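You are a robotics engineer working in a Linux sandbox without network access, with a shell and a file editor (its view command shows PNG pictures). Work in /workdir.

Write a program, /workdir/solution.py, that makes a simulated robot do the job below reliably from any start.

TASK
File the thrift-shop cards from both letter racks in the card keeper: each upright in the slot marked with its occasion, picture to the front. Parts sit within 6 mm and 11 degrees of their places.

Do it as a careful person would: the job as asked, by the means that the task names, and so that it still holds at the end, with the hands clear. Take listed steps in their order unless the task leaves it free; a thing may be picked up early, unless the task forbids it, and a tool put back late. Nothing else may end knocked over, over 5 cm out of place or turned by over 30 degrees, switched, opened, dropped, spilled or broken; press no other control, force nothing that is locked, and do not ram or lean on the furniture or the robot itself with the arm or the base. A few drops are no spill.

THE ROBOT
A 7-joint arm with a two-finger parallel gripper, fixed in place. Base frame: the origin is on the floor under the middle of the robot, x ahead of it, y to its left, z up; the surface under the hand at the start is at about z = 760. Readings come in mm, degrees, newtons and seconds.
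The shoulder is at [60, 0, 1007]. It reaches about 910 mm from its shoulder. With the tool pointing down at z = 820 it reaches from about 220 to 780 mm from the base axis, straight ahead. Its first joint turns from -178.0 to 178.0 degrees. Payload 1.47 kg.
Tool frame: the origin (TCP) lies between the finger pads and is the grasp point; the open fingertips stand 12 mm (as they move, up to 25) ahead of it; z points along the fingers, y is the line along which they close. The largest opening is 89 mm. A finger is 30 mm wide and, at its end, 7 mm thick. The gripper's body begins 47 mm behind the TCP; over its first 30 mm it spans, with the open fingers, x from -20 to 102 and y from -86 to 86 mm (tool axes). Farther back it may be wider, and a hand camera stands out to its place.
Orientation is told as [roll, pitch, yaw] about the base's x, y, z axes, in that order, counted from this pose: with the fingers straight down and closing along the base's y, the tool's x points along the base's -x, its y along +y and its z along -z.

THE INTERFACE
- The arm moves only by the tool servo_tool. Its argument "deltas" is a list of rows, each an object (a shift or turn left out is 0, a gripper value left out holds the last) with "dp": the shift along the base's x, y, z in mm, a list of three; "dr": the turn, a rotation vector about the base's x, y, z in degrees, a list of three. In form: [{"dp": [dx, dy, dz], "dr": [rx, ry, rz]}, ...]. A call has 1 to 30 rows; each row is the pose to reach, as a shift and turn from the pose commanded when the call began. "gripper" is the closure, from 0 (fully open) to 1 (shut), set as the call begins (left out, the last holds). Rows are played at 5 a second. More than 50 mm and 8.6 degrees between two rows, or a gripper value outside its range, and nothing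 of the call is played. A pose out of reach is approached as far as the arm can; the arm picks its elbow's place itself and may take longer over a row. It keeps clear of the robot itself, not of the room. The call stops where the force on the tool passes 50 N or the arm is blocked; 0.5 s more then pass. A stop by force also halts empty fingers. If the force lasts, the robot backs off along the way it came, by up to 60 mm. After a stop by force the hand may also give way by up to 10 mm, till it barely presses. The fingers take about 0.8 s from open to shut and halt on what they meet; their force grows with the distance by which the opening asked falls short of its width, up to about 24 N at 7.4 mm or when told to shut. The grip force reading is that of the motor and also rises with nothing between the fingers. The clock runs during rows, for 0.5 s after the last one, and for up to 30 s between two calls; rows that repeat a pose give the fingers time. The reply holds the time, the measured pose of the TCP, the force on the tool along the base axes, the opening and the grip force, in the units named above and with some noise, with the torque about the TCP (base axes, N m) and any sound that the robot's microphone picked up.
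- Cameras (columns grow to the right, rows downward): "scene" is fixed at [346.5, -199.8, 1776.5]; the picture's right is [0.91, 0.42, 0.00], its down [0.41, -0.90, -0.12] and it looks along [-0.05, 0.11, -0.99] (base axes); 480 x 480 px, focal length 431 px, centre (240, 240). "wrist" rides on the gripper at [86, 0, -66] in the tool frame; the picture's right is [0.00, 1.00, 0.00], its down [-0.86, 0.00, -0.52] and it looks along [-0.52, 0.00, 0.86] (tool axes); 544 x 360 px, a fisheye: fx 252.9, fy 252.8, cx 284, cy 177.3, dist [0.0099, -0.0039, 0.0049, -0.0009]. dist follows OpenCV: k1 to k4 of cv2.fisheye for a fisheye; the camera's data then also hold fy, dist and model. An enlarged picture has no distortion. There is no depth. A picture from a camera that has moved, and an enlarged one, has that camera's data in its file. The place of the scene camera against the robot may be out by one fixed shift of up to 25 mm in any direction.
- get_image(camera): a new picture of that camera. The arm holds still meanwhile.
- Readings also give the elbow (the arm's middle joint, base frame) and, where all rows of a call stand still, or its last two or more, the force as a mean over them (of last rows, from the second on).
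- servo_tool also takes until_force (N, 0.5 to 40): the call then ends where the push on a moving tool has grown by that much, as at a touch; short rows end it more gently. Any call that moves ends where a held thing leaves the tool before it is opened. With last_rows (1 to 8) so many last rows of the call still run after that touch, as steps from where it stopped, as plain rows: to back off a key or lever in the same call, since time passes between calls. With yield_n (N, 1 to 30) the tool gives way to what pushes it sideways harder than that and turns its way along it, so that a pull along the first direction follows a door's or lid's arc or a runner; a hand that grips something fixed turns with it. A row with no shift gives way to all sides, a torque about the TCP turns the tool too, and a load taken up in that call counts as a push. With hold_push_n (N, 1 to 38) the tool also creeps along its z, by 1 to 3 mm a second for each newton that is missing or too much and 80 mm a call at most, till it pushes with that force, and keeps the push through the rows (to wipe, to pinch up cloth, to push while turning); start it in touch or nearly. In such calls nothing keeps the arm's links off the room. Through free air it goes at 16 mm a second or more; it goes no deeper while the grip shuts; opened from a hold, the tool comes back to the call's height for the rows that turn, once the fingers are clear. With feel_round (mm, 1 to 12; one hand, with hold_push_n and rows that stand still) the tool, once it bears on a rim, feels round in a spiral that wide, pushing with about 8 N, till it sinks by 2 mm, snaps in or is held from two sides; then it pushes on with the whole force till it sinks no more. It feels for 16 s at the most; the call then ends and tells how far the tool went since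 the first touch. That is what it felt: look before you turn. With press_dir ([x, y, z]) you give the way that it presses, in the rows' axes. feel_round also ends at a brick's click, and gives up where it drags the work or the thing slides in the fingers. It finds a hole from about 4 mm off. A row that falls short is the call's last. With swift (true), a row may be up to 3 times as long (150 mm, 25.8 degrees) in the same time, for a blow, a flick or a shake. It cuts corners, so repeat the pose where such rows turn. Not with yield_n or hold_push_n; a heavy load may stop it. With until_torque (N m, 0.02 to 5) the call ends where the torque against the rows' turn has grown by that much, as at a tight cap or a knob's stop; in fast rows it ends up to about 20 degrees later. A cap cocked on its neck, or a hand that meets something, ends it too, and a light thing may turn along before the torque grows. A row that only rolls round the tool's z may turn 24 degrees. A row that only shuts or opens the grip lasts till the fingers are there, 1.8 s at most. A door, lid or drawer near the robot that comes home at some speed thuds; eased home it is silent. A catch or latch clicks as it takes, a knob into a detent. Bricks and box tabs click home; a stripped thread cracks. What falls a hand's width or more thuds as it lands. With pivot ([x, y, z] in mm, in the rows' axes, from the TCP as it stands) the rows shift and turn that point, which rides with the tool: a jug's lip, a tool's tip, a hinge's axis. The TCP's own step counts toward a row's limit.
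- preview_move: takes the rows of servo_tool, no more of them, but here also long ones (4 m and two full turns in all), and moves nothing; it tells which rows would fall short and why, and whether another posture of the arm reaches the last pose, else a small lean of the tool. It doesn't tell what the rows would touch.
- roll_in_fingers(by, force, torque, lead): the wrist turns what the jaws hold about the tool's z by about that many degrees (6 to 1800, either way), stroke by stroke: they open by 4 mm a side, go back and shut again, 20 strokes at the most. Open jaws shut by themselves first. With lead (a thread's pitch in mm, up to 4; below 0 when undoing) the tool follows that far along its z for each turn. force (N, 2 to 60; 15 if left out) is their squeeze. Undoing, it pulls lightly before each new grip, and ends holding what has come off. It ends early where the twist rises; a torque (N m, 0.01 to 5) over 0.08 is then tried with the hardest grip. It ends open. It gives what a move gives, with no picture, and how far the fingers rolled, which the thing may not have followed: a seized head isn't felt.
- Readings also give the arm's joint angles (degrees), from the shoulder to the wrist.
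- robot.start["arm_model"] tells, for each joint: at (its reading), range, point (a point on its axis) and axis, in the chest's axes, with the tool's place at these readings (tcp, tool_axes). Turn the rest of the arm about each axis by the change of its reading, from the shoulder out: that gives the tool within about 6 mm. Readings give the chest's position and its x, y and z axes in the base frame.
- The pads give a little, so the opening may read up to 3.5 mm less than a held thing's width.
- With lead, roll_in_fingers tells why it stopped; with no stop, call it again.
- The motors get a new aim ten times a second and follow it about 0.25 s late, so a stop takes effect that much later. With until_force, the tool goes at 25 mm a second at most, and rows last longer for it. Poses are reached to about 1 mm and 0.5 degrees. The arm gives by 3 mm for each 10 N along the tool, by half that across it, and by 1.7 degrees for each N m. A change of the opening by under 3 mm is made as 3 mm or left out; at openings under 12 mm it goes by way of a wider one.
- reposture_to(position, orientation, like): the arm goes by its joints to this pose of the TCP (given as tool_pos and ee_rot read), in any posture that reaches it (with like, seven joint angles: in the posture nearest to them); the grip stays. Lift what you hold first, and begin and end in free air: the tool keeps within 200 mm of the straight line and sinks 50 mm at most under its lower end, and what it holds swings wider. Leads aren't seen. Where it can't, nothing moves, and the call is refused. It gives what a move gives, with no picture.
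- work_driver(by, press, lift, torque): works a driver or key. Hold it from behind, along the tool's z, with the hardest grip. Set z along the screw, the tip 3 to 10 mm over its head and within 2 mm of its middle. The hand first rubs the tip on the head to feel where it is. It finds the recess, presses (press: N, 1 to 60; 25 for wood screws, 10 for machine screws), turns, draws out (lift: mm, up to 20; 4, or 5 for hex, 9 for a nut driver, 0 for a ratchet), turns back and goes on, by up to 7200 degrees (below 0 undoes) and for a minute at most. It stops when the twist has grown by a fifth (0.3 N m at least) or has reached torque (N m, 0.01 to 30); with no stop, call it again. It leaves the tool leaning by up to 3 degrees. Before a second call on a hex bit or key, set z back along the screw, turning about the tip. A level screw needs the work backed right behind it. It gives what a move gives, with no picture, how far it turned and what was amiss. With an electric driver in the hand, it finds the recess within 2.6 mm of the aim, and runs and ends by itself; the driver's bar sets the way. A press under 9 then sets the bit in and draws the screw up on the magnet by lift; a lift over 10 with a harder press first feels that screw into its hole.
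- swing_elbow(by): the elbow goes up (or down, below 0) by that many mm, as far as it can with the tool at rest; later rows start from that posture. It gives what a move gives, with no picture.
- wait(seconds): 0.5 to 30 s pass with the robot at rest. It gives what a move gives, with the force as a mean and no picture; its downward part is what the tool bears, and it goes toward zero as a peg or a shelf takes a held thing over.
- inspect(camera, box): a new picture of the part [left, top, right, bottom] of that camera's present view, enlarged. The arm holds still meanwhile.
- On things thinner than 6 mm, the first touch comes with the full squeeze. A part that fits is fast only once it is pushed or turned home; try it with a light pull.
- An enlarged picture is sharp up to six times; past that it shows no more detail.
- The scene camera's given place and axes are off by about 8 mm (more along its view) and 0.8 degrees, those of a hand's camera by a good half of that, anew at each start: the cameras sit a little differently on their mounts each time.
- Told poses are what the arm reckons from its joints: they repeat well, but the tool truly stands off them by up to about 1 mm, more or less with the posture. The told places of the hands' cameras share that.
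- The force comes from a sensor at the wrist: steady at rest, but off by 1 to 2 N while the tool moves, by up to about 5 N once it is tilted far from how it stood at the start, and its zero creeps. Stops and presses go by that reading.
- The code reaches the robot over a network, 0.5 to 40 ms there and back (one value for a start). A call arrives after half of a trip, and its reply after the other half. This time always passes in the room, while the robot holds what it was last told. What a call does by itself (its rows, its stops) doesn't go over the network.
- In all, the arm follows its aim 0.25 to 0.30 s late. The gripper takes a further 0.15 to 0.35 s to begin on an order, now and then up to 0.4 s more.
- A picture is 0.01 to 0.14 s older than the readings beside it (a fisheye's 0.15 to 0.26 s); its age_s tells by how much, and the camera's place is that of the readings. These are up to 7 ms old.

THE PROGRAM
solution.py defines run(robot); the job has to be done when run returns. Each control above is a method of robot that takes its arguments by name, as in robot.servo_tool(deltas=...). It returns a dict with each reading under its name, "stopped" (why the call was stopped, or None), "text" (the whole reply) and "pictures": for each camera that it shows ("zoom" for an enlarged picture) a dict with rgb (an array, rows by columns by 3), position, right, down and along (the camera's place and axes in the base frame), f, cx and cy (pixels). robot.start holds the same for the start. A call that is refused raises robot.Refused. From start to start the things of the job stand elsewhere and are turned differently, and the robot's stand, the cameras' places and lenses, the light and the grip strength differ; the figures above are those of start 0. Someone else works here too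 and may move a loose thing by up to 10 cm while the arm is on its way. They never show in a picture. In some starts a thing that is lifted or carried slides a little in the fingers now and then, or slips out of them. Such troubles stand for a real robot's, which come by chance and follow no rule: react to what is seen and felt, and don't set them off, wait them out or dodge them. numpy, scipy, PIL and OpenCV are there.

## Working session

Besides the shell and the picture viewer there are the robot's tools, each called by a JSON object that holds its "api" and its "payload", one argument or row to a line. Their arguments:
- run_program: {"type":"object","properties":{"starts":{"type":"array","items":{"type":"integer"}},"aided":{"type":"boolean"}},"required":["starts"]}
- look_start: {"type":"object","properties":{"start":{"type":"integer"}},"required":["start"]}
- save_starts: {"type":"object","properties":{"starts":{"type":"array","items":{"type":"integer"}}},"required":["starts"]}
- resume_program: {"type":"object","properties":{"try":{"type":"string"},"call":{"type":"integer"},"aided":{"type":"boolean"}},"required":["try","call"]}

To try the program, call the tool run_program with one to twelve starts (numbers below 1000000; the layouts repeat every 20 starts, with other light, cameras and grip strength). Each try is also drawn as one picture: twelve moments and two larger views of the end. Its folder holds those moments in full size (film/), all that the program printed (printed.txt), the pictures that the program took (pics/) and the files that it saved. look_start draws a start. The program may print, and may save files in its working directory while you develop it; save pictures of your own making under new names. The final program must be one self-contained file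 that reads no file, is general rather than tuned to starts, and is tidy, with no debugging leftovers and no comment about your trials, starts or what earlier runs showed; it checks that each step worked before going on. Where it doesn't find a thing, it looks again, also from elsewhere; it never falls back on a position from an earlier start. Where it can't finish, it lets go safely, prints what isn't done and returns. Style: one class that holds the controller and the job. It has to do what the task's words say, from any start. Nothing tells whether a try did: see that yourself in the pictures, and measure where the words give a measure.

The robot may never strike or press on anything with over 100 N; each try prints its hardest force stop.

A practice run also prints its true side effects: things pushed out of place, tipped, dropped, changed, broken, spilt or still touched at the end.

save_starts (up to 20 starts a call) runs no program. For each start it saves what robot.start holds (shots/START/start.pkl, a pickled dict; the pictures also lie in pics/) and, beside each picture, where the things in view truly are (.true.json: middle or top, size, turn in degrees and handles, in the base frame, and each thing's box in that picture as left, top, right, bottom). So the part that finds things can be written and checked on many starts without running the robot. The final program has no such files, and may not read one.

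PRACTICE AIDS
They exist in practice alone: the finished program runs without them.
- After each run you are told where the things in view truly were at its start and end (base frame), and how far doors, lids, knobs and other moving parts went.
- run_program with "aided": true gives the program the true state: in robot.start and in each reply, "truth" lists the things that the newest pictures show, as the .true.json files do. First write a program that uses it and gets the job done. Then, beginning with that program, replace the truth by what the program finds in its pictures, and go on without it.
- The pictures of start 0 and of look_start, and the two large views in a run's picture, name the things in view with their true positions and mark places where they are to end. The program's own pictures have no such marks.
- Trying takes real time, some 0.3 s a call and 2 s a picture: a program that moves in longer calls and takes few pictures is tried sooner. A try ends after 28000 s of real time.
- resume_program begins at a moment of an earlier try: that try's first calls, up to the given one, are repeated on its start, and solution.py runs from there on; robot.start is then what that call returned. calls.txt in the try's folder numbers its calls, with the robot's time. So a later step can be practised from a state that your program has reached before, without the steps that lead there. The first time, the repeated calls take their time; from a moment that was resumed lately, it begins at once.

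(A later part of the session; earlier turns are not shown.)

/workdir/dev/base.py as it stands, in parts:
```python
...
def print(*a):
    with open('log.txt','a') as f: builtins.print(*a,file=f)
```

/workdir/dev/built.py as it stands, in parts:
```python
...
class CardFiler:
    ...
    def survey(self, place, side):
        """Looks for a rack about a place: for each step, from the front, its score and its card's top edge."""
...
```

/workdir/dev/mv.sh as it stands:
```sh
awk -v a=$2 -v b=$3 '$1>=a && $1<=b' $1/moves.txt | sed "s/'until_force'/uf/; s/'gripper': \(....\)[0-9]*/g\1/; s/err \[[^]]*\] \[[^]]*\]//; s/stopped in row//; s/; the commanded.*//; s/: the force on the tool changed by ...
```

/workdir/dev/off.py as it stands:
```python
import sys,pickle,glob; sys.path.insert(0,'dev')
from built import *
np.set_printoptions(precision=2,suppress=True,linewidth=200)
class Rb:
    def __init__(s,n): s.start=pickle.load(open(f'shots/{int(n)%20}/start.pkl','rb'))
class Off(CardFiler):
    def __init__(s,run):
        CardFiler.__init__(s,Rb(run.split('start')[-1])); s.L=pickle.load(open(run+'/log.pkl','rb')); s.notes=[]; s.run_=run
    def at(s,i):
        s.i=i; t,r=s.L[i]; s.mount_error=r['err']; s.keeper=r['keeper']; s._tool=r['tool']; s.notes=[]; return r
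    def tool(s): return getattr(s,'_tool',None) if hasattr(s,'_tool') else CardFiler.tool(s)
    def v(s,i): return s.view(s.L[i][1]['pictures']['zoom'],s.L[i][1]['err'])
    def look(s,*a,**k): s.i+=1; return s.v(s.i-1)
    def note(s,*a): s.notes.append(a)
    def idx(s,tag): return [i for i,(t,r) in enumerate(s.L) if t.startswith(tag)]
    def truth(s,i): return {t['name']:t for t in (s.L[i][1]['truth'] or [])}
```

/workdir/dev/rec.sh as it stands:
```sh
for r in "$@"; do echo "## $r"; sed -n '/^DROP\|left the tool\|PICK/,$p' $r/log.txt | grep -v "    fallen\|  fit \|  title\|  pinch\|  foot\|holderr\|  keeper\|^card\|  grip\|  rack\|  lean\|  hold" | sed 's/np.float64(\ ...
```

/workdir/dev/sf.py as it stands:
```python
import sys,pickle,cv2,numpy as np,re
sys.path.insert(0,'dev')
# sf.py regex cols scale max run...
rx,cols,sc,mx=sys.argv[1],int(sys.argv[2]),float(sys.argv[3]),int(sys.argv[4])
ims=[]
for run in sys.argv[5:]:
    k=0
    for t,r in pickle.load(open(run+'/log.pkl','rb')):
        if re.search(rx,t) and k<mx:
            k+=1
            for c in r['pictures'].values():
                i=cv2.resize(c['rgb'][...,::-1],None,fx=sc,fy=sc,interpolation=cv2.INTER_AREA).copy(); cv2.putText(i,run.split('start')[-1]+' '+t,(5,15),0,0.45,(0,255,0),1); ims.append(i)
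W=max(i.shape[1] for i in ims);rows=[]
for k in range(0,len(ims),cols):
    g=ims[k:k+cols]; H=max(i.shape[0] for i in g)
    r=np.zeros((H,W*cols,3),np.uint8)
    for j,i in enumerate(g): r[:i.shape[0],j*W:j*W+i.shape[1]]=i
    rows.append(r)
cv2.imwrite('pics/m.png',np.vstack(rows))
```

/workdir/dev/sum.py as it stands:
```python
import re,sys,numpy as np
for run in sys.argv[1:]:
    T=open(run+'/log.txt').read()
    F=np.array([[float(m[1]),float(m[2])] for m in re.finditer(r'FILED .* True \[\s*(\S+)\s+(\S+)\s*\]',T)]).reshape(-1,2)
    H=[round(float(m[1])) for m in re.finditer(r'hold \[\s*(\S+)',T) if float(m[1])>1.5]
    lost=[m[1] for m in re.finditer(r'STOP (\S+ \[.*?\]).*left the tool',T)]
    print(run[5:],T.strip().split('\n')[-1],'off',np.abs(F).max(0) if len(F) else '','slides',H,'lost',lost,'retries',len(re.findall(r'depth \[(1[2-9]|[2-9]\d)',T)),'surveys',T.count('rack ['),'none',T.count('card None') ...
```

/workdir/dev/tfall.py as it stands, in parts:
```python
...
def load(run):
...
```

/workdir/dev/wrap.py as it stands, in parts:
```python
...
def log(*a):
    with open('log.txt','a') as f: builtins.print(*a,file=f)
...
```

```bash
cd /workdir; python3 dev/sum.py runs/021_*; grep -c STRAIGHTEN runs/021_*/log.txt; grep -n "STRAIGHTEN" -B3 -A6 runs/021_start43/log.txt | cut -c1-150 | head -70
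```

```text
021_start24 done 11 985.8 off [4.  1.5] slides [3, 5, 2, 2, 16] lost [] retries 14 surveys 4 none 1 blocked 0  grips  
021_start29 done 9 1514.5 off [2.  1.5] slides [3] lost ['110.5 [479.2, 94.6, 1060.5]', '289.1 [531.9, -117.2, 1083.9]', '898.5 [345.8, -201.1, 934.4]'] retries 1 surveys 16 none 14 blocked 0  grips  
021_start3 done 11 662.0 off [5.  1.5] slides [4, 5] lost ['164.9 [434.5, 62.8, 993.5]', '356.0 [464.4, 63.5, 963.0]', '461.4 [404.5, 63.8, 918.1]'] retries 0 surveys 3 none 0 blocked 0  grips  
021_start35 done 11 748.1 off [5.  1.5] slides [22, 6, 6] lost [] retries 1 surveys 3 none 1 blocked 0  grips  
021_start43 done 11 749.5 off [3.  0.5] slides [17] lost ['579.8 [480.3, -25.5, 1060.0]'] retries 1 surveys 3 none 1 blocked 0  grips  
021_start54 done 11 855.3 off [5.  2.5] slides [6, 6] lost ['257.7 [554.7, -88.2, 1060.9]', '587.9 [479.5, -104.9, 1059.6]'] retries 0 surveys 5 none 2 blocked 0  grips  
021_start6 done 11 652.4 off [2.  1.5] slides [] lost ['454.4 [433.7, -39.0, 1018.8]'] retries 1 surveys 3 none 0 blocked 0  grips  
021_start8 done 11 635.1 off [3.  1.5] slides [2, 6, 3] lost [] retries 0 surveys 3 none 0 blocked 0  grips  
runs/021_start24/log.txt:2
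runs/021_start29/log.txt:0
runs/021_start3/log.txt:6
runs/021_start35/log.txt:4
runs/021_start43/log.txt:2
runs/021_start54/log.txt:4
runs/021_start6/log.txt:3
runs/021_start8/log.txt:0
204-    title get-well [ 0.89  0.38 -0.25]
205-card get-well  err [0.44 0.47 0.85] -0.1
206-    lean [11.1]
207:  STRAIGHTEN
208-    fit [-4.   0.4 -0.  -1.2] [0.72 0.41 0.72 0.78]
209-    title get-well [ 0.9   0.39 -0.5 ]
210-card get-well  err [0.41 0.59 0.46] 0.1
211-    lean [-4.]
212-  FILED get-well True [-2.  -0.5] 1 [768.0, 895.0] bias None
213-    fit [2.6 0.  0.2 1.4] [0.26 0.59 0.65 0.83]
--
239-    title good luck [ 0.92  0.45 -0.5 ]
240-card good luck  err [ 0.35 -0.83  0.84] 0.3
241-    lean [10.9]
242:  STRAIGHTEN
243-    fit [-3.8  0.  -0.2 -1.2] [0.82 0.7  0.79 0.81]
244-    title good luck [0.93 0.46 0.25]
245-card good luck  err [ 0.72 -0.06  0.45] -0.1
246-    lean [-3.8]
247-  FILED good luck True [-2.   0.5] 1 [768.0, 895.0] bias None
248-    fit [ 3.3  0.8 -0.2  1.2] [0.78 0.69 0.85 0.85]
```

```bash
cd /workdir && grep -n "rack \[\|^card\|FILED\|STOP\|PICK\|FALLEN\|plan\|RETR\|depth" runs/021_start29/log.txt | sed 's/np.float64(\([0-9]*\.[0-9]\)[0-9]*)/\1/g; s/stopped in row//; s/; the commanded.*//; s/: the force on the tool changed by as much as was asked//' | cut -c1-150 | head -90
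```

```text
3:    rack [0.51 0.6  0.71 0.73 0.69 0.48] [372.87 317.19 892.23  28.07]
4:    rack [0.5  0.65 0.65 0.68 0.5  0.04] [ 367.95 -206.14  892.23    8.07]
7:card wedding  err [-0.86  0.08  0.03] -0.1
14:    depth [0.1]
17:card wedding  err [-1.77  0.86  0.71] 0.0
19:  FILED wedding True [2.  0.5] 1 [768.0, 895.0] bias None
22:card good luck  err [-1.63 -0.01 -0.06] 0.3
24:  STOP 110.5 [479.2, 94.6, 1060.5] {}  9: the held thing left the tool
26:card None
27:  FILED good luck False [ 21.  -63.5] 90 [792.0, 793.0] bias None
35:  FALLEN good luck true [  36.84 -115.71   -0.53] 90 err [-1.03 -1.01  0.04] 90.0
37:  STOP 193.0 [572.1, -56.0, 816.2] {'until_force': 1.5}  9
45:  FALLEN good luck true [  17.59 -115.79   -0.53] 90 err [-1.03 -0.97 -0.28] 90.0
46:    plan {'merit': 6.6, 'angle': -75, 'depth': 24, 'room': 5.0, 'scoop': 45} 25 [433.39   7.28 768.23   0.02]
47:  STOP 289.1 [531.9, -117.2, 1083.9] {}  5: the held thing left the tool
55:  FALLEN good luck true [   5.96 -210.87   24.47] 108 err [ 1.41  1.29 -0.86] 107.7
56:    plan {'merit': 11.5, 'angle': -120, 'depth': 33, 'room': 10.0, 'scoop': 0} 72 [554.16   7.32 768.23  -0.04]
57:    depth [1.44]
65:  FALLEN good luck true [ 77.05 -34.17  37.47] 72 err [ 1.15  0.24 -0.15] 72.9
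66:    plan {'merit': 11.9, 'angle': -75, 'depth': 24, 'room': 9.3, 'scoop': 0} 25 [463.95 112.67 768.23  -0.  ]
67:    depth [-0.08]
75:  FALLEN good luck true [-11.94  45.28  51.47] 24 err [ 1.84  0.41 -0.03] 24.0
76:    plan {'merit': 11.9, 'angle': -15, 'depth': 33, 'room': 10.0, 'scoop': 0} 0 [493.95   7.22 768.23   0.01]
77:    depth [-0.2]
80:card good luck  err [-1.51  0.17  0.71] 0.2
82:  FILED good luck True [ 2.  -1.5] 1 [768.0, 895.0] bias None
83:RETRIEVE good luck True 588.6
84:    rack [0.02 0.01 0.   0.47 0.11 0.01] [ 328.05 -219.25  892.23   14.07]
87:card birthday  err [-0.74 -0.72  6.01] -0.4
89:  STOP 616.5 [404.8, -201.7, 900.8] {'until_force': 3}  2
90:  PICK failed 620.2
93:card birthday  err [-0.72  0.01  6.61] -0.4
94:    rack [0.04 0.02 0.01 0.47 0.1  0.02] [ 314.47 -222.66  892.23   14.07]
97:card birthday  err [-0.95  0.15  6.03] -0.4
99:  STOP 651.4 [391.1, -203.9, 900.7] {'until_force': 3}  2
100:  PICK failed 655.3
103:card None
113:  FALLEN birthday true [ -94.95 -264.53   48.47] 6 err None None
114:RETRIEVE birthday False 724.0
115:    rack [0.03 0.02 0.02 0.47 0.11 0.01] [ 300.78 -221.23  892.23   12.07]
118:card birthday  err [-1.45 -0.71  5.96] -0.6
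120:  STOP 751.5 [378.3, -207.0, 900.1] {'until_force': 3}  2
121:  PICK failed 755.3
124:card None
132:  FALLEN birthday true [-107.93 -267.69   48.47] 6 err [-1.43  0.79  5.3 ] 5.8
133:    plan {'merit': 11.9, 'angle': 0, 'depth': 33, 'room': 10.0, 'scoop': 0} 0 [433.91 112.2  768.23   0.  ]
134:  PICK failed 837.9
142:  FALLEN birthday true [-129.04 -248.35   57.47] 14 err [-1.06 -0.15  4.21] 13.7
143:    plan {'merit': 11.9, 'angle': 15, 'depth': 24, 'room': 10.0, 'scoop': 0} 0 [434.04 112.85 768.23  -0.  ]
144:  STOP 898.5 [345.8, -201.1, 934.4] {'until_force': 8}  3: the held thing left the tool
145:  PICK failed 902.4
153:  FALLEN birthday true [-139.02 -253.99   57.47] 15 err [-0.66  1.02  4.46] 15.7
154:    plan {'merit': 11.9, 'angle': 15, 'depth': 24, 'room': 10.0, 'scoop': 0} 0 [433.98 112.51 768.23   0.01]
155:  STOP 987.3 [434.5, 115.6, 924.1] {'until_force': 2.5}  6
156:    depth [27.36]
157:    depth [5.98]
160:card birthday  err [ 0.09 -1.14  0.77] 0.0
162:  FILED birthday True [ 2.  -0.5] 2 [768.0, 895.0] bias None
163:RETRIEVE birthday True 1017.0
164:    rack [0.28 0.16 0.06 0.08 0.07 0.04] [ 531.96 -317.5   892.23  -13.93]
167:card None
169:card None
170:    rack [0.59 0.61 0.71 0.74 0.69 0.5 ] [372.87 317.19 892.23  28.07]
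173:card halloween  err [-1.07  0.78 -0.01] 0.1
180:    depth [0.4]
183:card halloween  err [-1.15 -0.59  0.72] 0.4
185:  FILED halloween True [ 1.  -0.5] 0 [768.0, 895.0] bias None
188:card thank-you  err [-0.26  0.41  0.03] 0.1
195:    depth [-0.42]
198:card thank-you  err [-1.66 -0.17  0.73] 0.1
200:  FILED thank-you True [ 1.  -0.5] 0 [768.0, 895.0] bias None
203:card new home  err [-0.69  1.28  0.01] -0.1
210:    depth [-0.34]
213:card new home  err [-1.34 -0.82  0.72] -0.0
215:  FILED new home True [2.  0.5] 1 [768.0, 895.0] bias None
218:card christmas  err [-1.11 -0.27 -0.02] 0.3
225:    depth [0.08]
228:card christmas  err [-1.65 -0.24  0.71] 0.0
230:  FILED christmas True [2.  0.5] 1 [768.0, 895.0] bias None
233:card new baby  err [-0.99 -0.6  -0.05] -0.1
240:    depth [0.06]
243:card new baby  err [-1.73  0.    0.72] 0.2
245:  FILED new baby True [ 1.  -0.5] 0 [768.0, 895.0] bias None
248:card valentine  err [-0.62  0.41  0.01] 0.3
255:    depth [-0.08]
258:card valentine  err [-1.02 -0.14  0.72] 0.4
260:  FILED valentine True [ 1.  -0.5] 1 [768.0, 895.0] bias None
261:    rack [0. 0. 0. 0. 0. 0.] [155.95 438.03 892.23 -44.  ]
262:    rack [0.24 0.16 0.14 0.04 0.06 0.04] [ 559.55 -351.82  892.23  -36.  ]
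264:card None
```

```bash
cd /workdir && python3 - <<'E'
import pickle,cv2,numpy as np
L=pickle.load(open('runs/021_start29/log.pkl','rb'))
idx=[i for i,(t,r) in enumerate(L) if t.startswith('survey')]
sel=idx[3:9]+[idx[8]+1,idx[8]+2]
ims=[cv2.resize(L[i][1]['pictures']['zoom']['rgb'][...,::-1],(480,400)) for i in sel]; ims.append(ims[0]*0)
cv2.imwrite('pics/m.png',np.vstack([np.hstack(ims[k:k+3]) for k in (0,3,6)]))
for i in (idx[4],idx[7]): print([(t['name'],t['centre'],t['tilt'],t['yaw']) for t in L[i][1]['truth'] if 'small' in t['name'] or 'rack' in t['name']])
E
bash dev/mv.sh runs/021_start29 608 622 190
```

```text
[('small halloween card', [368.0, 314.0, 829.0], 6, -62.0), ('small thank-you card', [394.0, 328.0, 835.0], 6, -62.0), ('small new home card', [421.0, 342.0, 841.0], 6, -62.0), ('small christmas card', [447.0, 357.0, 847.0], 6, -62.0), ('small new baby card', [474.0, 371.0, 853.0], 6, -62.0), ('small valentine card', [500.0, 385.0, 859.0], 6, -62.0), ('small wedding card', [363.0, -207.0, 829.0], 6, -82.0), ('small good luck card', [393.0, -203.0, 835.0], 6, -82.0), ('small birthday card', [423.0, -199.0, 841.0], 6, -82.0), ('small easter card', [452.0, -195.0, 847.0], 6, -82.0), ('small get-well card', [482.0, -191.0, 853.0], 6, -82.0), ('short letter rack', [417.0, -200.0, 786.0], 0, -82.0)]
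[('small halloween card', [368.0, 314.0, 829.0], 6, -62.0), ('small thank-you card', [394.0, 328.0, 835.0], 6, -62.0), ('small new home card', [421.0, 342.0, 841.0], 6, -62.0), ('small christmas card', [447.0, 357.0, 847.0], 6, -62.0), ('small new baby card', [474.0, 371.0, 853.0], 6, -62.0), ('small valentine card', [500.0, 385.0, 859.0], 6, -62.0), ('small wedding card', [527.0, 113.0, 831.0], 1, -90.0), ('small good luck card', [497.0, 6.0, 831.0], 1, -90.0), ('small birthday card', [410.0, -199.0, 841.0], 6, -76.0), ('small easter card', [426.0, -195.0, 847.0], 9, -76.0), ('small get-well card', [455.0, -189.0, 853.0], 9, -76.0), ('short letter rack', [405.0, -201.0, 786.0], 0, -76.0)]
609.3 5 {} [405.2, -201.8, 900.5] [0.0, 0.1, -76.3]  [0.7, 0.3, -0.2] 18.4 [-30.8, -8.2, 0.4, 137.5, 0.2, 50.8, -134.2] 352 None
615.5 4 {g1.0} [404.8, -201.6, 900.3] [0.0, 0.2, -76.3]  [-0.2, 0.3, 0.0] 8.8 [-30.7, -8.3, 0.3, 137.6, 0.3, 50.7, -134.3] 352 None
616.5 11 {uf: 3} [404.8, -201.7, 900.8] [0.1, 0.1, -76.3]  [-0.7, -0.1, 0.0] 8.3 [-30.6, -8.3, 0.3, 137.6, 0.2, 50.7, -134.2] 372  2
618.0 4 {g0.85} [404.9, -201.7, 900.9] [0.1, 0.1, -76.3]  [-0.8, 0.0, -0.5] 12.5 [-30.6, -8.3, 0.3, 137.6, 0.2, 50.7, -134.2] 353 None
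620.2 8 {} [404.7, -201.2, 945.6] [0.1, 0.1, -76.3]  [-0.8, -0.3, -0.8] 12.5 [-30.3, -12.0, -0.1, 133.4, 0.1, 58.6, -134.1] 373 None
621.8 5 {g0.79} [348.5, -240.6, 1005.4] [-0.4, -0.2, -76.3]  [-0.5, -0.1, -0.5] 17.6 [-33.3, -19.5, -5.5, 130.1, -2.4, 69.4, -141.4] 388 None
```

View /workdir/pics/m.png

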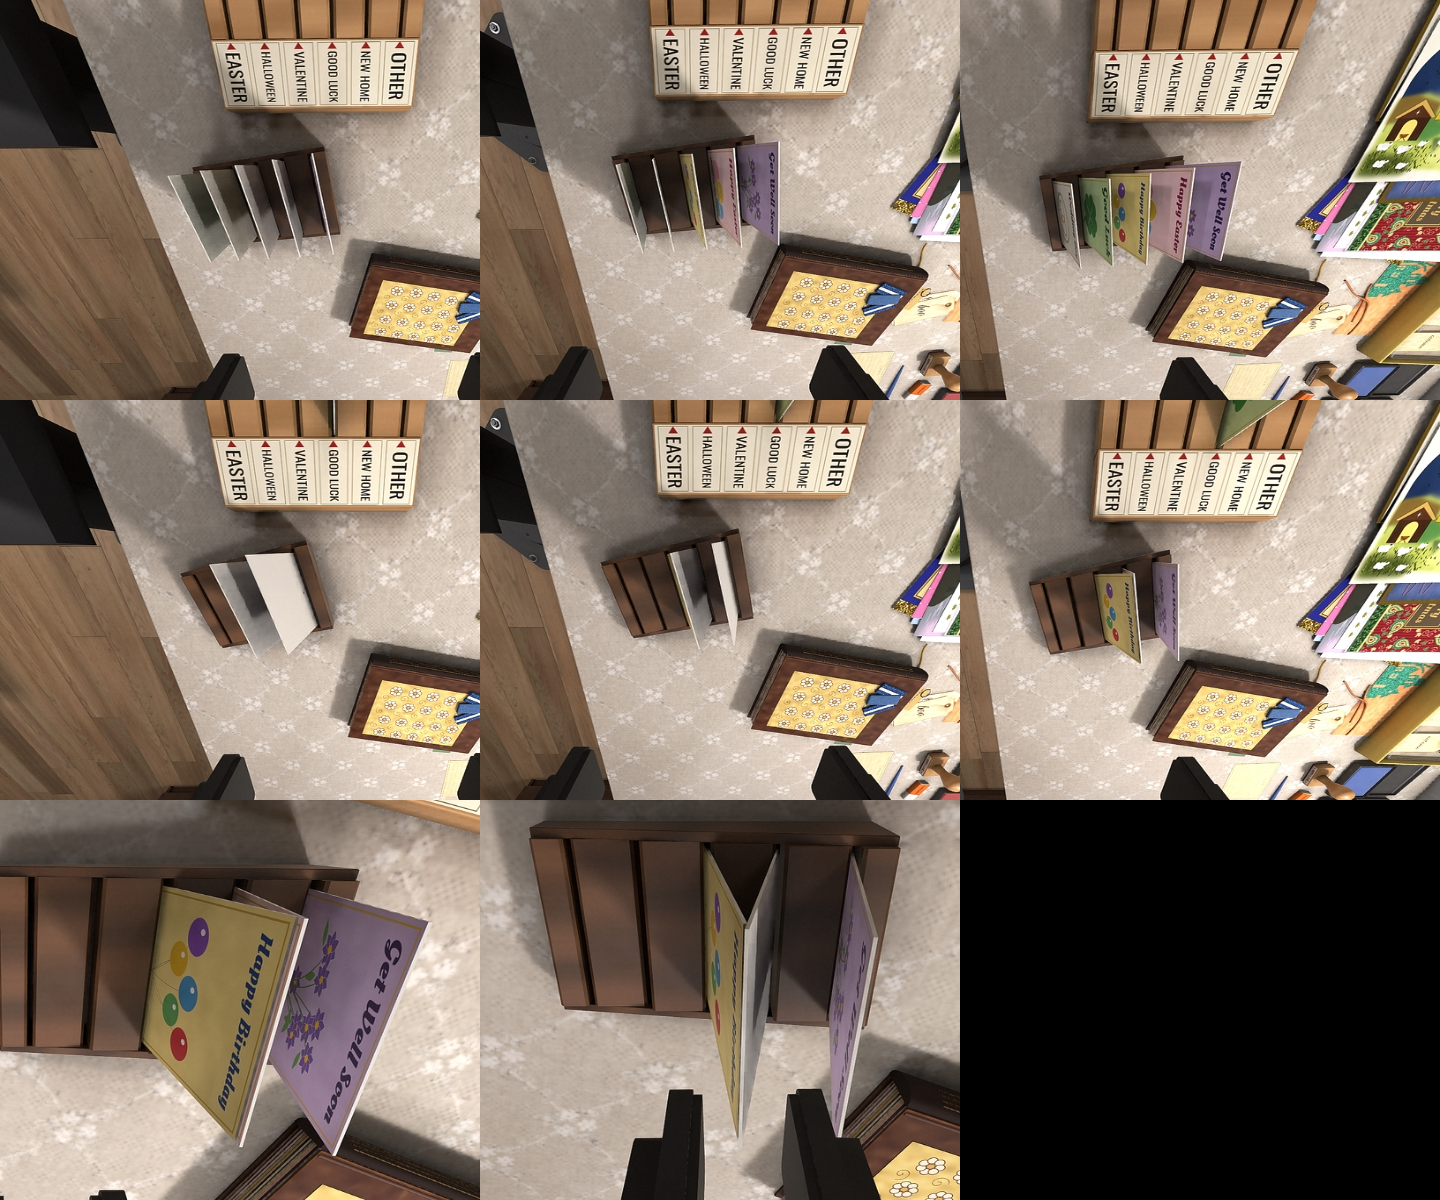

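```bash
cd /workdir && cat > dev/watch.py <<'E'
import pickle,sys,numpy as np
run=sys.argv[1]; L=pickle.load(open(run+'/log.pkl','rb')); last={}
for i,(tag,r) in enumerate(L):
    for t in r['truth'] or []:
        if 'small' in t['name'] or 'rack' in t['name'] or 'keeper' in t['name']:
            v=np.r_[t['centre'],t.get('tilt',0),t.get('yaw',0)]
            d=abs(v-last.setdefault(t['name'],v)).max()
            if 1.5<d and ('small' not in t['name'] or d<40): print(i,tag,'|',t['name'],last[t['name']],'->',v)
            if d>1.5: last[t['name']]=v
E
python3 dev/watch.py runs/021_start29 | head -12;  bash dev/mv.sh runs/021_start29 270 292 170; for s in 24 3 35 43 54 6; do echo $s; python3 dev/watch.py runs/021_start$s; done
```

```text
36 check_keeper good luck | small good luck card [516. -56. 792.  90. 179.] -> [496. -56. 792.  90. 180.]
51 check_keeper good luck | small birthday card [ 423. -199.  841.    6.  -82.] -> [ 415. -200.  841.    0.  -82.]
51 check_keeper good luck | small easter card [ 452. -195.  847.    6.  -82.] -> [ 438. -197.  847.    9.  -82.]
51 check_keeper good luck | small get-well card [ 482. -191.  853.    6.  -82.] -> [ 468. -193.  853.    9.  -82.]
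64 check_keeper good luck | small birthday card [ 415. -200.  841.    0.  -82.] -> [ 410. -199.  841.    6.  -76.]
64 check_keeper good luck | small easter card [ 438. -197.  847.    9.  -82.] -> [ 426. -195.  847.    9.  -76.]
64 check_keeper good luck | small get-well card [ 468. -193.  853.    9.  -82.] -> [ 455. -189.  853.    9.  -76.]
64 check_keeper good luck | short letter rack [ 417. -200.  786.    0.  -82.] -> [ 405. -201.  786.    0.  -76.]
98 look_at_card None | small birthday card [ 410. -199.  841.    6.  -76.] -> [ 397. -203.  841.    6.  -76.]
98 look_at_card None | small easter card [ 426. -195.  847.    9.  -76.] -> [ 413. -199.  847.    9.  -76.]
98 look_at_card None | small get-well card [ 455. -189.  853.    9.  -76.] -> [ 442. -192.  853.    9.  -76.]
98 look_at_card None | short letter rack [ 405. -201.  786.    0.  -76.] -> [ 392. -204.  786.    0.  -76.]
274.6 28 {uf: 4} [565.4, -126.3, 831.6] [44.8, 0.0, 74.7]  [-1.5, -0.1, 0.1] 27.2 [-16.7, 67.2, 6.5, 37.8, -4.0, 120.0, 93.1] 644 None
277.4 11 {uf: 3} [535.3, -118.1, 800.1] [44.8, 0.0, 74.7]  [-1.0, -0.1, 0.0] 27.2 [-18.1, 56.3, 6.6, 62.9, -3.5, 105.9, 93.6] 611 None
278.9 5 {} [535.1, -117.5, 812.1] [44.8, 0.0, 74.7]  [-1.4, 0.1, -0.6] 27.2 [-19.4, 55.4, 8.9, 62.6, -4.7, 107.2, 94.5] 611 None
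280.9 4 {g1.0} [534.6, -117.9, 814.3] [45.6, -0.5, 74.9]  [-1.8, -1.7, 4.3] 12.5 [-19.5, 56.2, 9.0, 61.1, -4.6, 108.7, 94.0] 611 None
287.6 28 {uf: 8} [535.0, -118.0, 939.1] [44.8, 0.0, 74.7]  [-1.6, 0.0, -0.2] 0.8 [-18.1, 50.4, 7.9, 50.3, -3.4, 124.4, 94.0] 631 None
289.1 6 {} [531.9, -117.2, 1083.9] [19.9, -0.5, 75.0]  [-0.9, 0.3, -0.2] 0.0 [-19.8, 21.9, 7.7, 67.4, -1.6, 110.7, 92.5] 602  5: the held thing left the tool
290.9 4 {g0.85} [532.0, -117.2, 1084.1] [20.0, -0.5, 75.0]  [-0.7, 0.2, -0.2] 12.8 [-19.8, 22.1, 7.7, 67.2, -1.6, 110.9, 92.5] 601 None
24
71 look_at_card None | small new home card [529.   8. 831.   4. -90.] -> [522.   8. 831.   3. -90.]
71 look_at_card None | small good luck card [497.   8. 831.   1. -90.] -> [490.   8. 831.   6. -90.]
81 check_keeper christmas | small christmas card [ 479.   25. 1008.    0.  -90.] -> [480.  22. 998.   2. -90.]
84 check_keeper christmas | small christmas card [480.  22. 998.   2. -90.] -> [480.  21. 992.   2. -90.]
128 check_keeper valentine | long letter rack [425. 311. 789.   0. -87.] -> [427. 311. 789.   0. -87.]
134 look_at_card None | small good luck card [490.   8. 831.   6. -90.] -> [496.   8. 831.   0. -90.]
158 look_at_card None | small new home card [522.   8. 831.   3. -90.] -> [528.   8. 831.   3. -90.]
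158 look_at_card None | small good luck card [496.   8. 831.   0. -90.] -> [490.   8. 831.   6. -90.]
3
64 look_at_card None | small thank-you card [460.  64. 831.   6. -90.] -> [467.  64. 831.   1. -90.]
102 look_at_card None | small christmas card [410.  64. 831.   6. -90.] -> [403.  64. 831.   2. -90.]
102 look_at_card None | small birthday card [432.  61. 831.   2. -90.] -> [440.  61. 831.   6. -90.]
106 look_at_card None | small birthday card [440.  61. 831.   6. -90.] -> [433.  61. 831.   2. -90.]
35
95 look_at_card None | small halloween card [387. -43. 831.   2. -90.] -> [380. -43. 831.   6. -90.]
95 look_at_card None | small valentine card [420. -41. 831.   5. -90.] -> [413. -41. 831.   1. -90.]
43
90 look_at_card None | small good luck card [497. -42. 831.   2. -90.] -> [500. -42. 831.   6. -90.]
90 look_at_card None | small get-well card [498.  62. 831.   2. -90.] -> [500.  62. 831.   6. -90.]
105 check_keeper valentine | small valentine card [495. -21. 854.  15. -90.] -> [467. -43. 831.   2. -90.]
116 look_at_card None | small thank-you card [467.  62. 831.   1. -90.] -> [460.  62. 831.   6. -90.]
116 look_at_card None | small get-well card [500.  62. 831.   6. -90.] -> [493.  62. 831.   1. -90.]
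130 look_at_card None | small valentine card [467. -43. 831.   2. -90.] -> [460. -43. 831.   6. -90.]
130 look_at_card None | small good luck card [500. -42. 831.   6. -90.] -> [493. -42. 831.   1. -90.]
54
99 look_at_card None | small thank-you card [467. -87. 831.   1. -90.] -> [460. -87. 831.   6. -90.]
99 look_at_card None | small valentine card [ 467. -192.  831.    1.  -90.] -> [ 460. -192.  831.    6.  -90.]
124 check_keeper easter | small wedding card [526. -88. 831.   0. -90.] -> [519. -88. 831.   6. -90.]
124 check_keeper easter | small birthday card [437. -88. 831.   1. -90.] -> [429. -88. 831.   6. -90.]
135 look_at_card None | small wedding card [519. -88. 831.   6. -90.] -> [525. -88. 831.   0. -90.]
141 look_at_card None | small christmas card [407. -88. 831.   1. -90.] -> [407. -88. 831.   3. -90.]
147 look_at_card None | small thank-you card [460. -87. 831.   6. -90.] -> [466. -87. 831.   2. -90.]
161 look_at_card None | small halloween card [ 437. -193.  831.    1.  -90.] -> [ 429. -192.  831.    6.  -90.]
161 look_at_card None | small valentine card [ 460. -192.  831.    6.  -90.] -> [ 466. -192.  831.    1.  -90.]
6
78 look_at_card None | small christmas card [407. -38. 831.   1. -90.] -> [400. -38. 831.   6. -90.]
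80 look_at_card None | small birthday card [430. -38. 831.   6. -90.] -> [437. -38. 831.   1. -90.]
87 check_keeper easter | small easter card [ 478.  -55. 1009.    0.  -90.] -> [ 480.  -56. 1009.    0.  -90.]
101 look_at_card None | small christmas card [400. -38. 831.   6. -90.] -> [407. -38. 831.   1. -90.]
```

```bash
cd /workdir
sed -n '/card christmas/,/FILED christmas True/p' runs/021_start24/log.txt | grep -v "fallen \|  fit \|title\|keeper \[" | sed 's/np.float64(\([0-9]*\.[0-9]\)[0-9]*)/\1/g; s/stopped in row//; s/; the commanded.*//; s/: the force on the tool changed by as much as was asked//' | cut -c1-130 | head -90 | paste -sd'|' | sed 's/  */ /g'; echo;  bash dev/rec.sh runs/021_start35 | head -5; grep -n "depth \[[1-9][0-9]" -B6 -A3 runs/021_start35/log.txt | cut -c1-150
```

```text
card christmas err [0.59 0.15 0.03] -0.3| grip 0 0| pinch [0.44]| foot [86.24] [135] [0.26]| hold [1.63 6.18 1.08]| holderr [ 0.89 -5.42 -1.92] 0 6.7| STOP 491.7 [406.3, 111.6, 903.1] {'until_force': 2.5} 11| depth [17.37]| pinch [0.48]| foot [102.31] [158] [0.28]| hold [2.18 9.17 0.84]| holderr [ 0.68 -8.06 -2.91] 0 9.1| STOP 509.6 [406.0, 111.9, 905.7] {'until_force': 2.5} 10| depth [19.42]| pinch [0.52]| foot [108.99] [170] [0.31]| STOP 526.2 [406.0, 114.1, 918.3] {'until_force': 2.5} 4| depth [32.02]| pinch [0.58]| foot [90.27] [144] [0.22]| hold [16.23 5.51 1.07]| holderr [ 0.91 -3.13 -1.73] 2 5.5| STOP 544.2 [405.5, 110.1, 919.8] {'until_force': 2.5} 10| depth [19.47]| pinch [0.53]| foot [113.99] [176] [0.46]| STOP 563.2 [406.1, 115.6, 920.3] {'until_force': 2.5} 10| depth [19.97]| pinch [0.57]| foot [111.75] [173] [0.36]| STOP 581.2 [405.7, 108.0, 919.9] {'until_force': 2.5} 10| depth [19.57]| STOP 605.7 [555.4, -8.0, 907.2] {'until_force': 2.5} 13| depth [15.22]| STOP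 620.5 [555.9, -5.3, 908.6] {'until_force': 2.5} 12| depth [16.51]| STOP 635.7 [555.4, -11.4, 905.6] {'until_force': 2.5} 13| depth [13.62]| STOP 647.5 [556.6, -7.9, 930.7] {'until_force': 3} 11| depth [38.64]| STOP 662.0 [554.1, -8.2, 912.2] {'until_force': 2.5} 10| depth [20.14]| STOP 676.4 [555.6, -2.5, 914.7] {'until_force': 2.5} 9| depth [22.69]| STOP 691.1 [555.3, -14.0, 909.6] {'until_force': 2.5} 11| depth [17.59]| STOP 693.8 [555.5, -13.2, 909.8] {'until_force': 2.5} 5|card None| FILED christmas False [150. -97.5] 24 [768.0, 920.0] bias None| FALLEN christmas true [ 74.9 -43.7 51.6] 24 err [-0.09 1.18 -0.04] 24.1| plan {'merit': 11.9, 'angle': 15, 'depth': 33, 'room': 8.8, 'scoop': 0} 0 [405.25 111.44 768.1 -0.09]| depth [6.62]|card christmas err [0.75 0.29 0.65] -0.1| lean [4.2]| FILED christmas True [2. 1.5] 2 [768.0, 895.0] bias None|card christmas err [0.58 0.56 0.65] -0.1| lean [3.4]| FILED christmas True [2. 1.5] 2 [768.0, 895.0] bias None

## runs/021_start35
54-    keeper [430.8    9.92 792.26  -0.05]
55-    pinch [0.8]
56-    foot [57.48] [88] [0.27]
57-    hold [0.06 0.01 0.11]
58-    holderr [ 0.19  0.06 -0.46] 0 0.4
59-  STOP 219.7 [356.1, -42.8, 905.1] {'until_force': 2.5} stopped in row 9: the force on the tool changed by as much as was asked; the commanded pos
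60:    depth [21.09]
61-    keeper [430.04   9.57 792.26  -0.07]
62-    pinch [0.82]
63-    foot [56.62] [88] [0.25]
```

```bash
cd /workdir && python3 dev/sf.py "find_foot christmas" 3 0.8 3 runs/021_start24 && cp pics/m.png pics/m1.png && python3 dev/sf.py "find_foot (halloween|thank|easter)" 3 0.8 3 runs/021_start24 && python3 -c "
import cv2,numpy as np
a,b=cv2.imread('pics/m1.png'),cv2.imread('pics/m.png'); w=max(a.shape[1],b.shape[1])
cv2.imwrite('pics/m.png',np.vstack([np.pad(x,((0,0),(0,w-x.shape[1]),(0,0))) for x in (a,b)]))"; cat dev/thold.py
```

```text
from off import *
for run in sys.argv[1:]:
    f=Off(run)
    for i in f.idx('find_pinch')[:14]:
        r=f.at(i); a=f.L[i+1][1]['args']; grip=np.linalg.inv(a['card'])@r['tool']
        h=f.measure_hold(grip,a['side']); name=f.L[i][0][11:]
        t={**f.truth(i+1),**f.truth(i)}.get(f'small {name} card')
        if h is None: print(name,None,f.notes); continue
        c=f.tool()@np.linalg.inv(h)
        print(run[-7:],name.ljust(10),np.array(f.notes[1][1:]),f.notes[2][1],(f.apply(c,(0,0,63.5))-t['centre'])@c[:3,:3] if t else None,t and t['tilt'])
```

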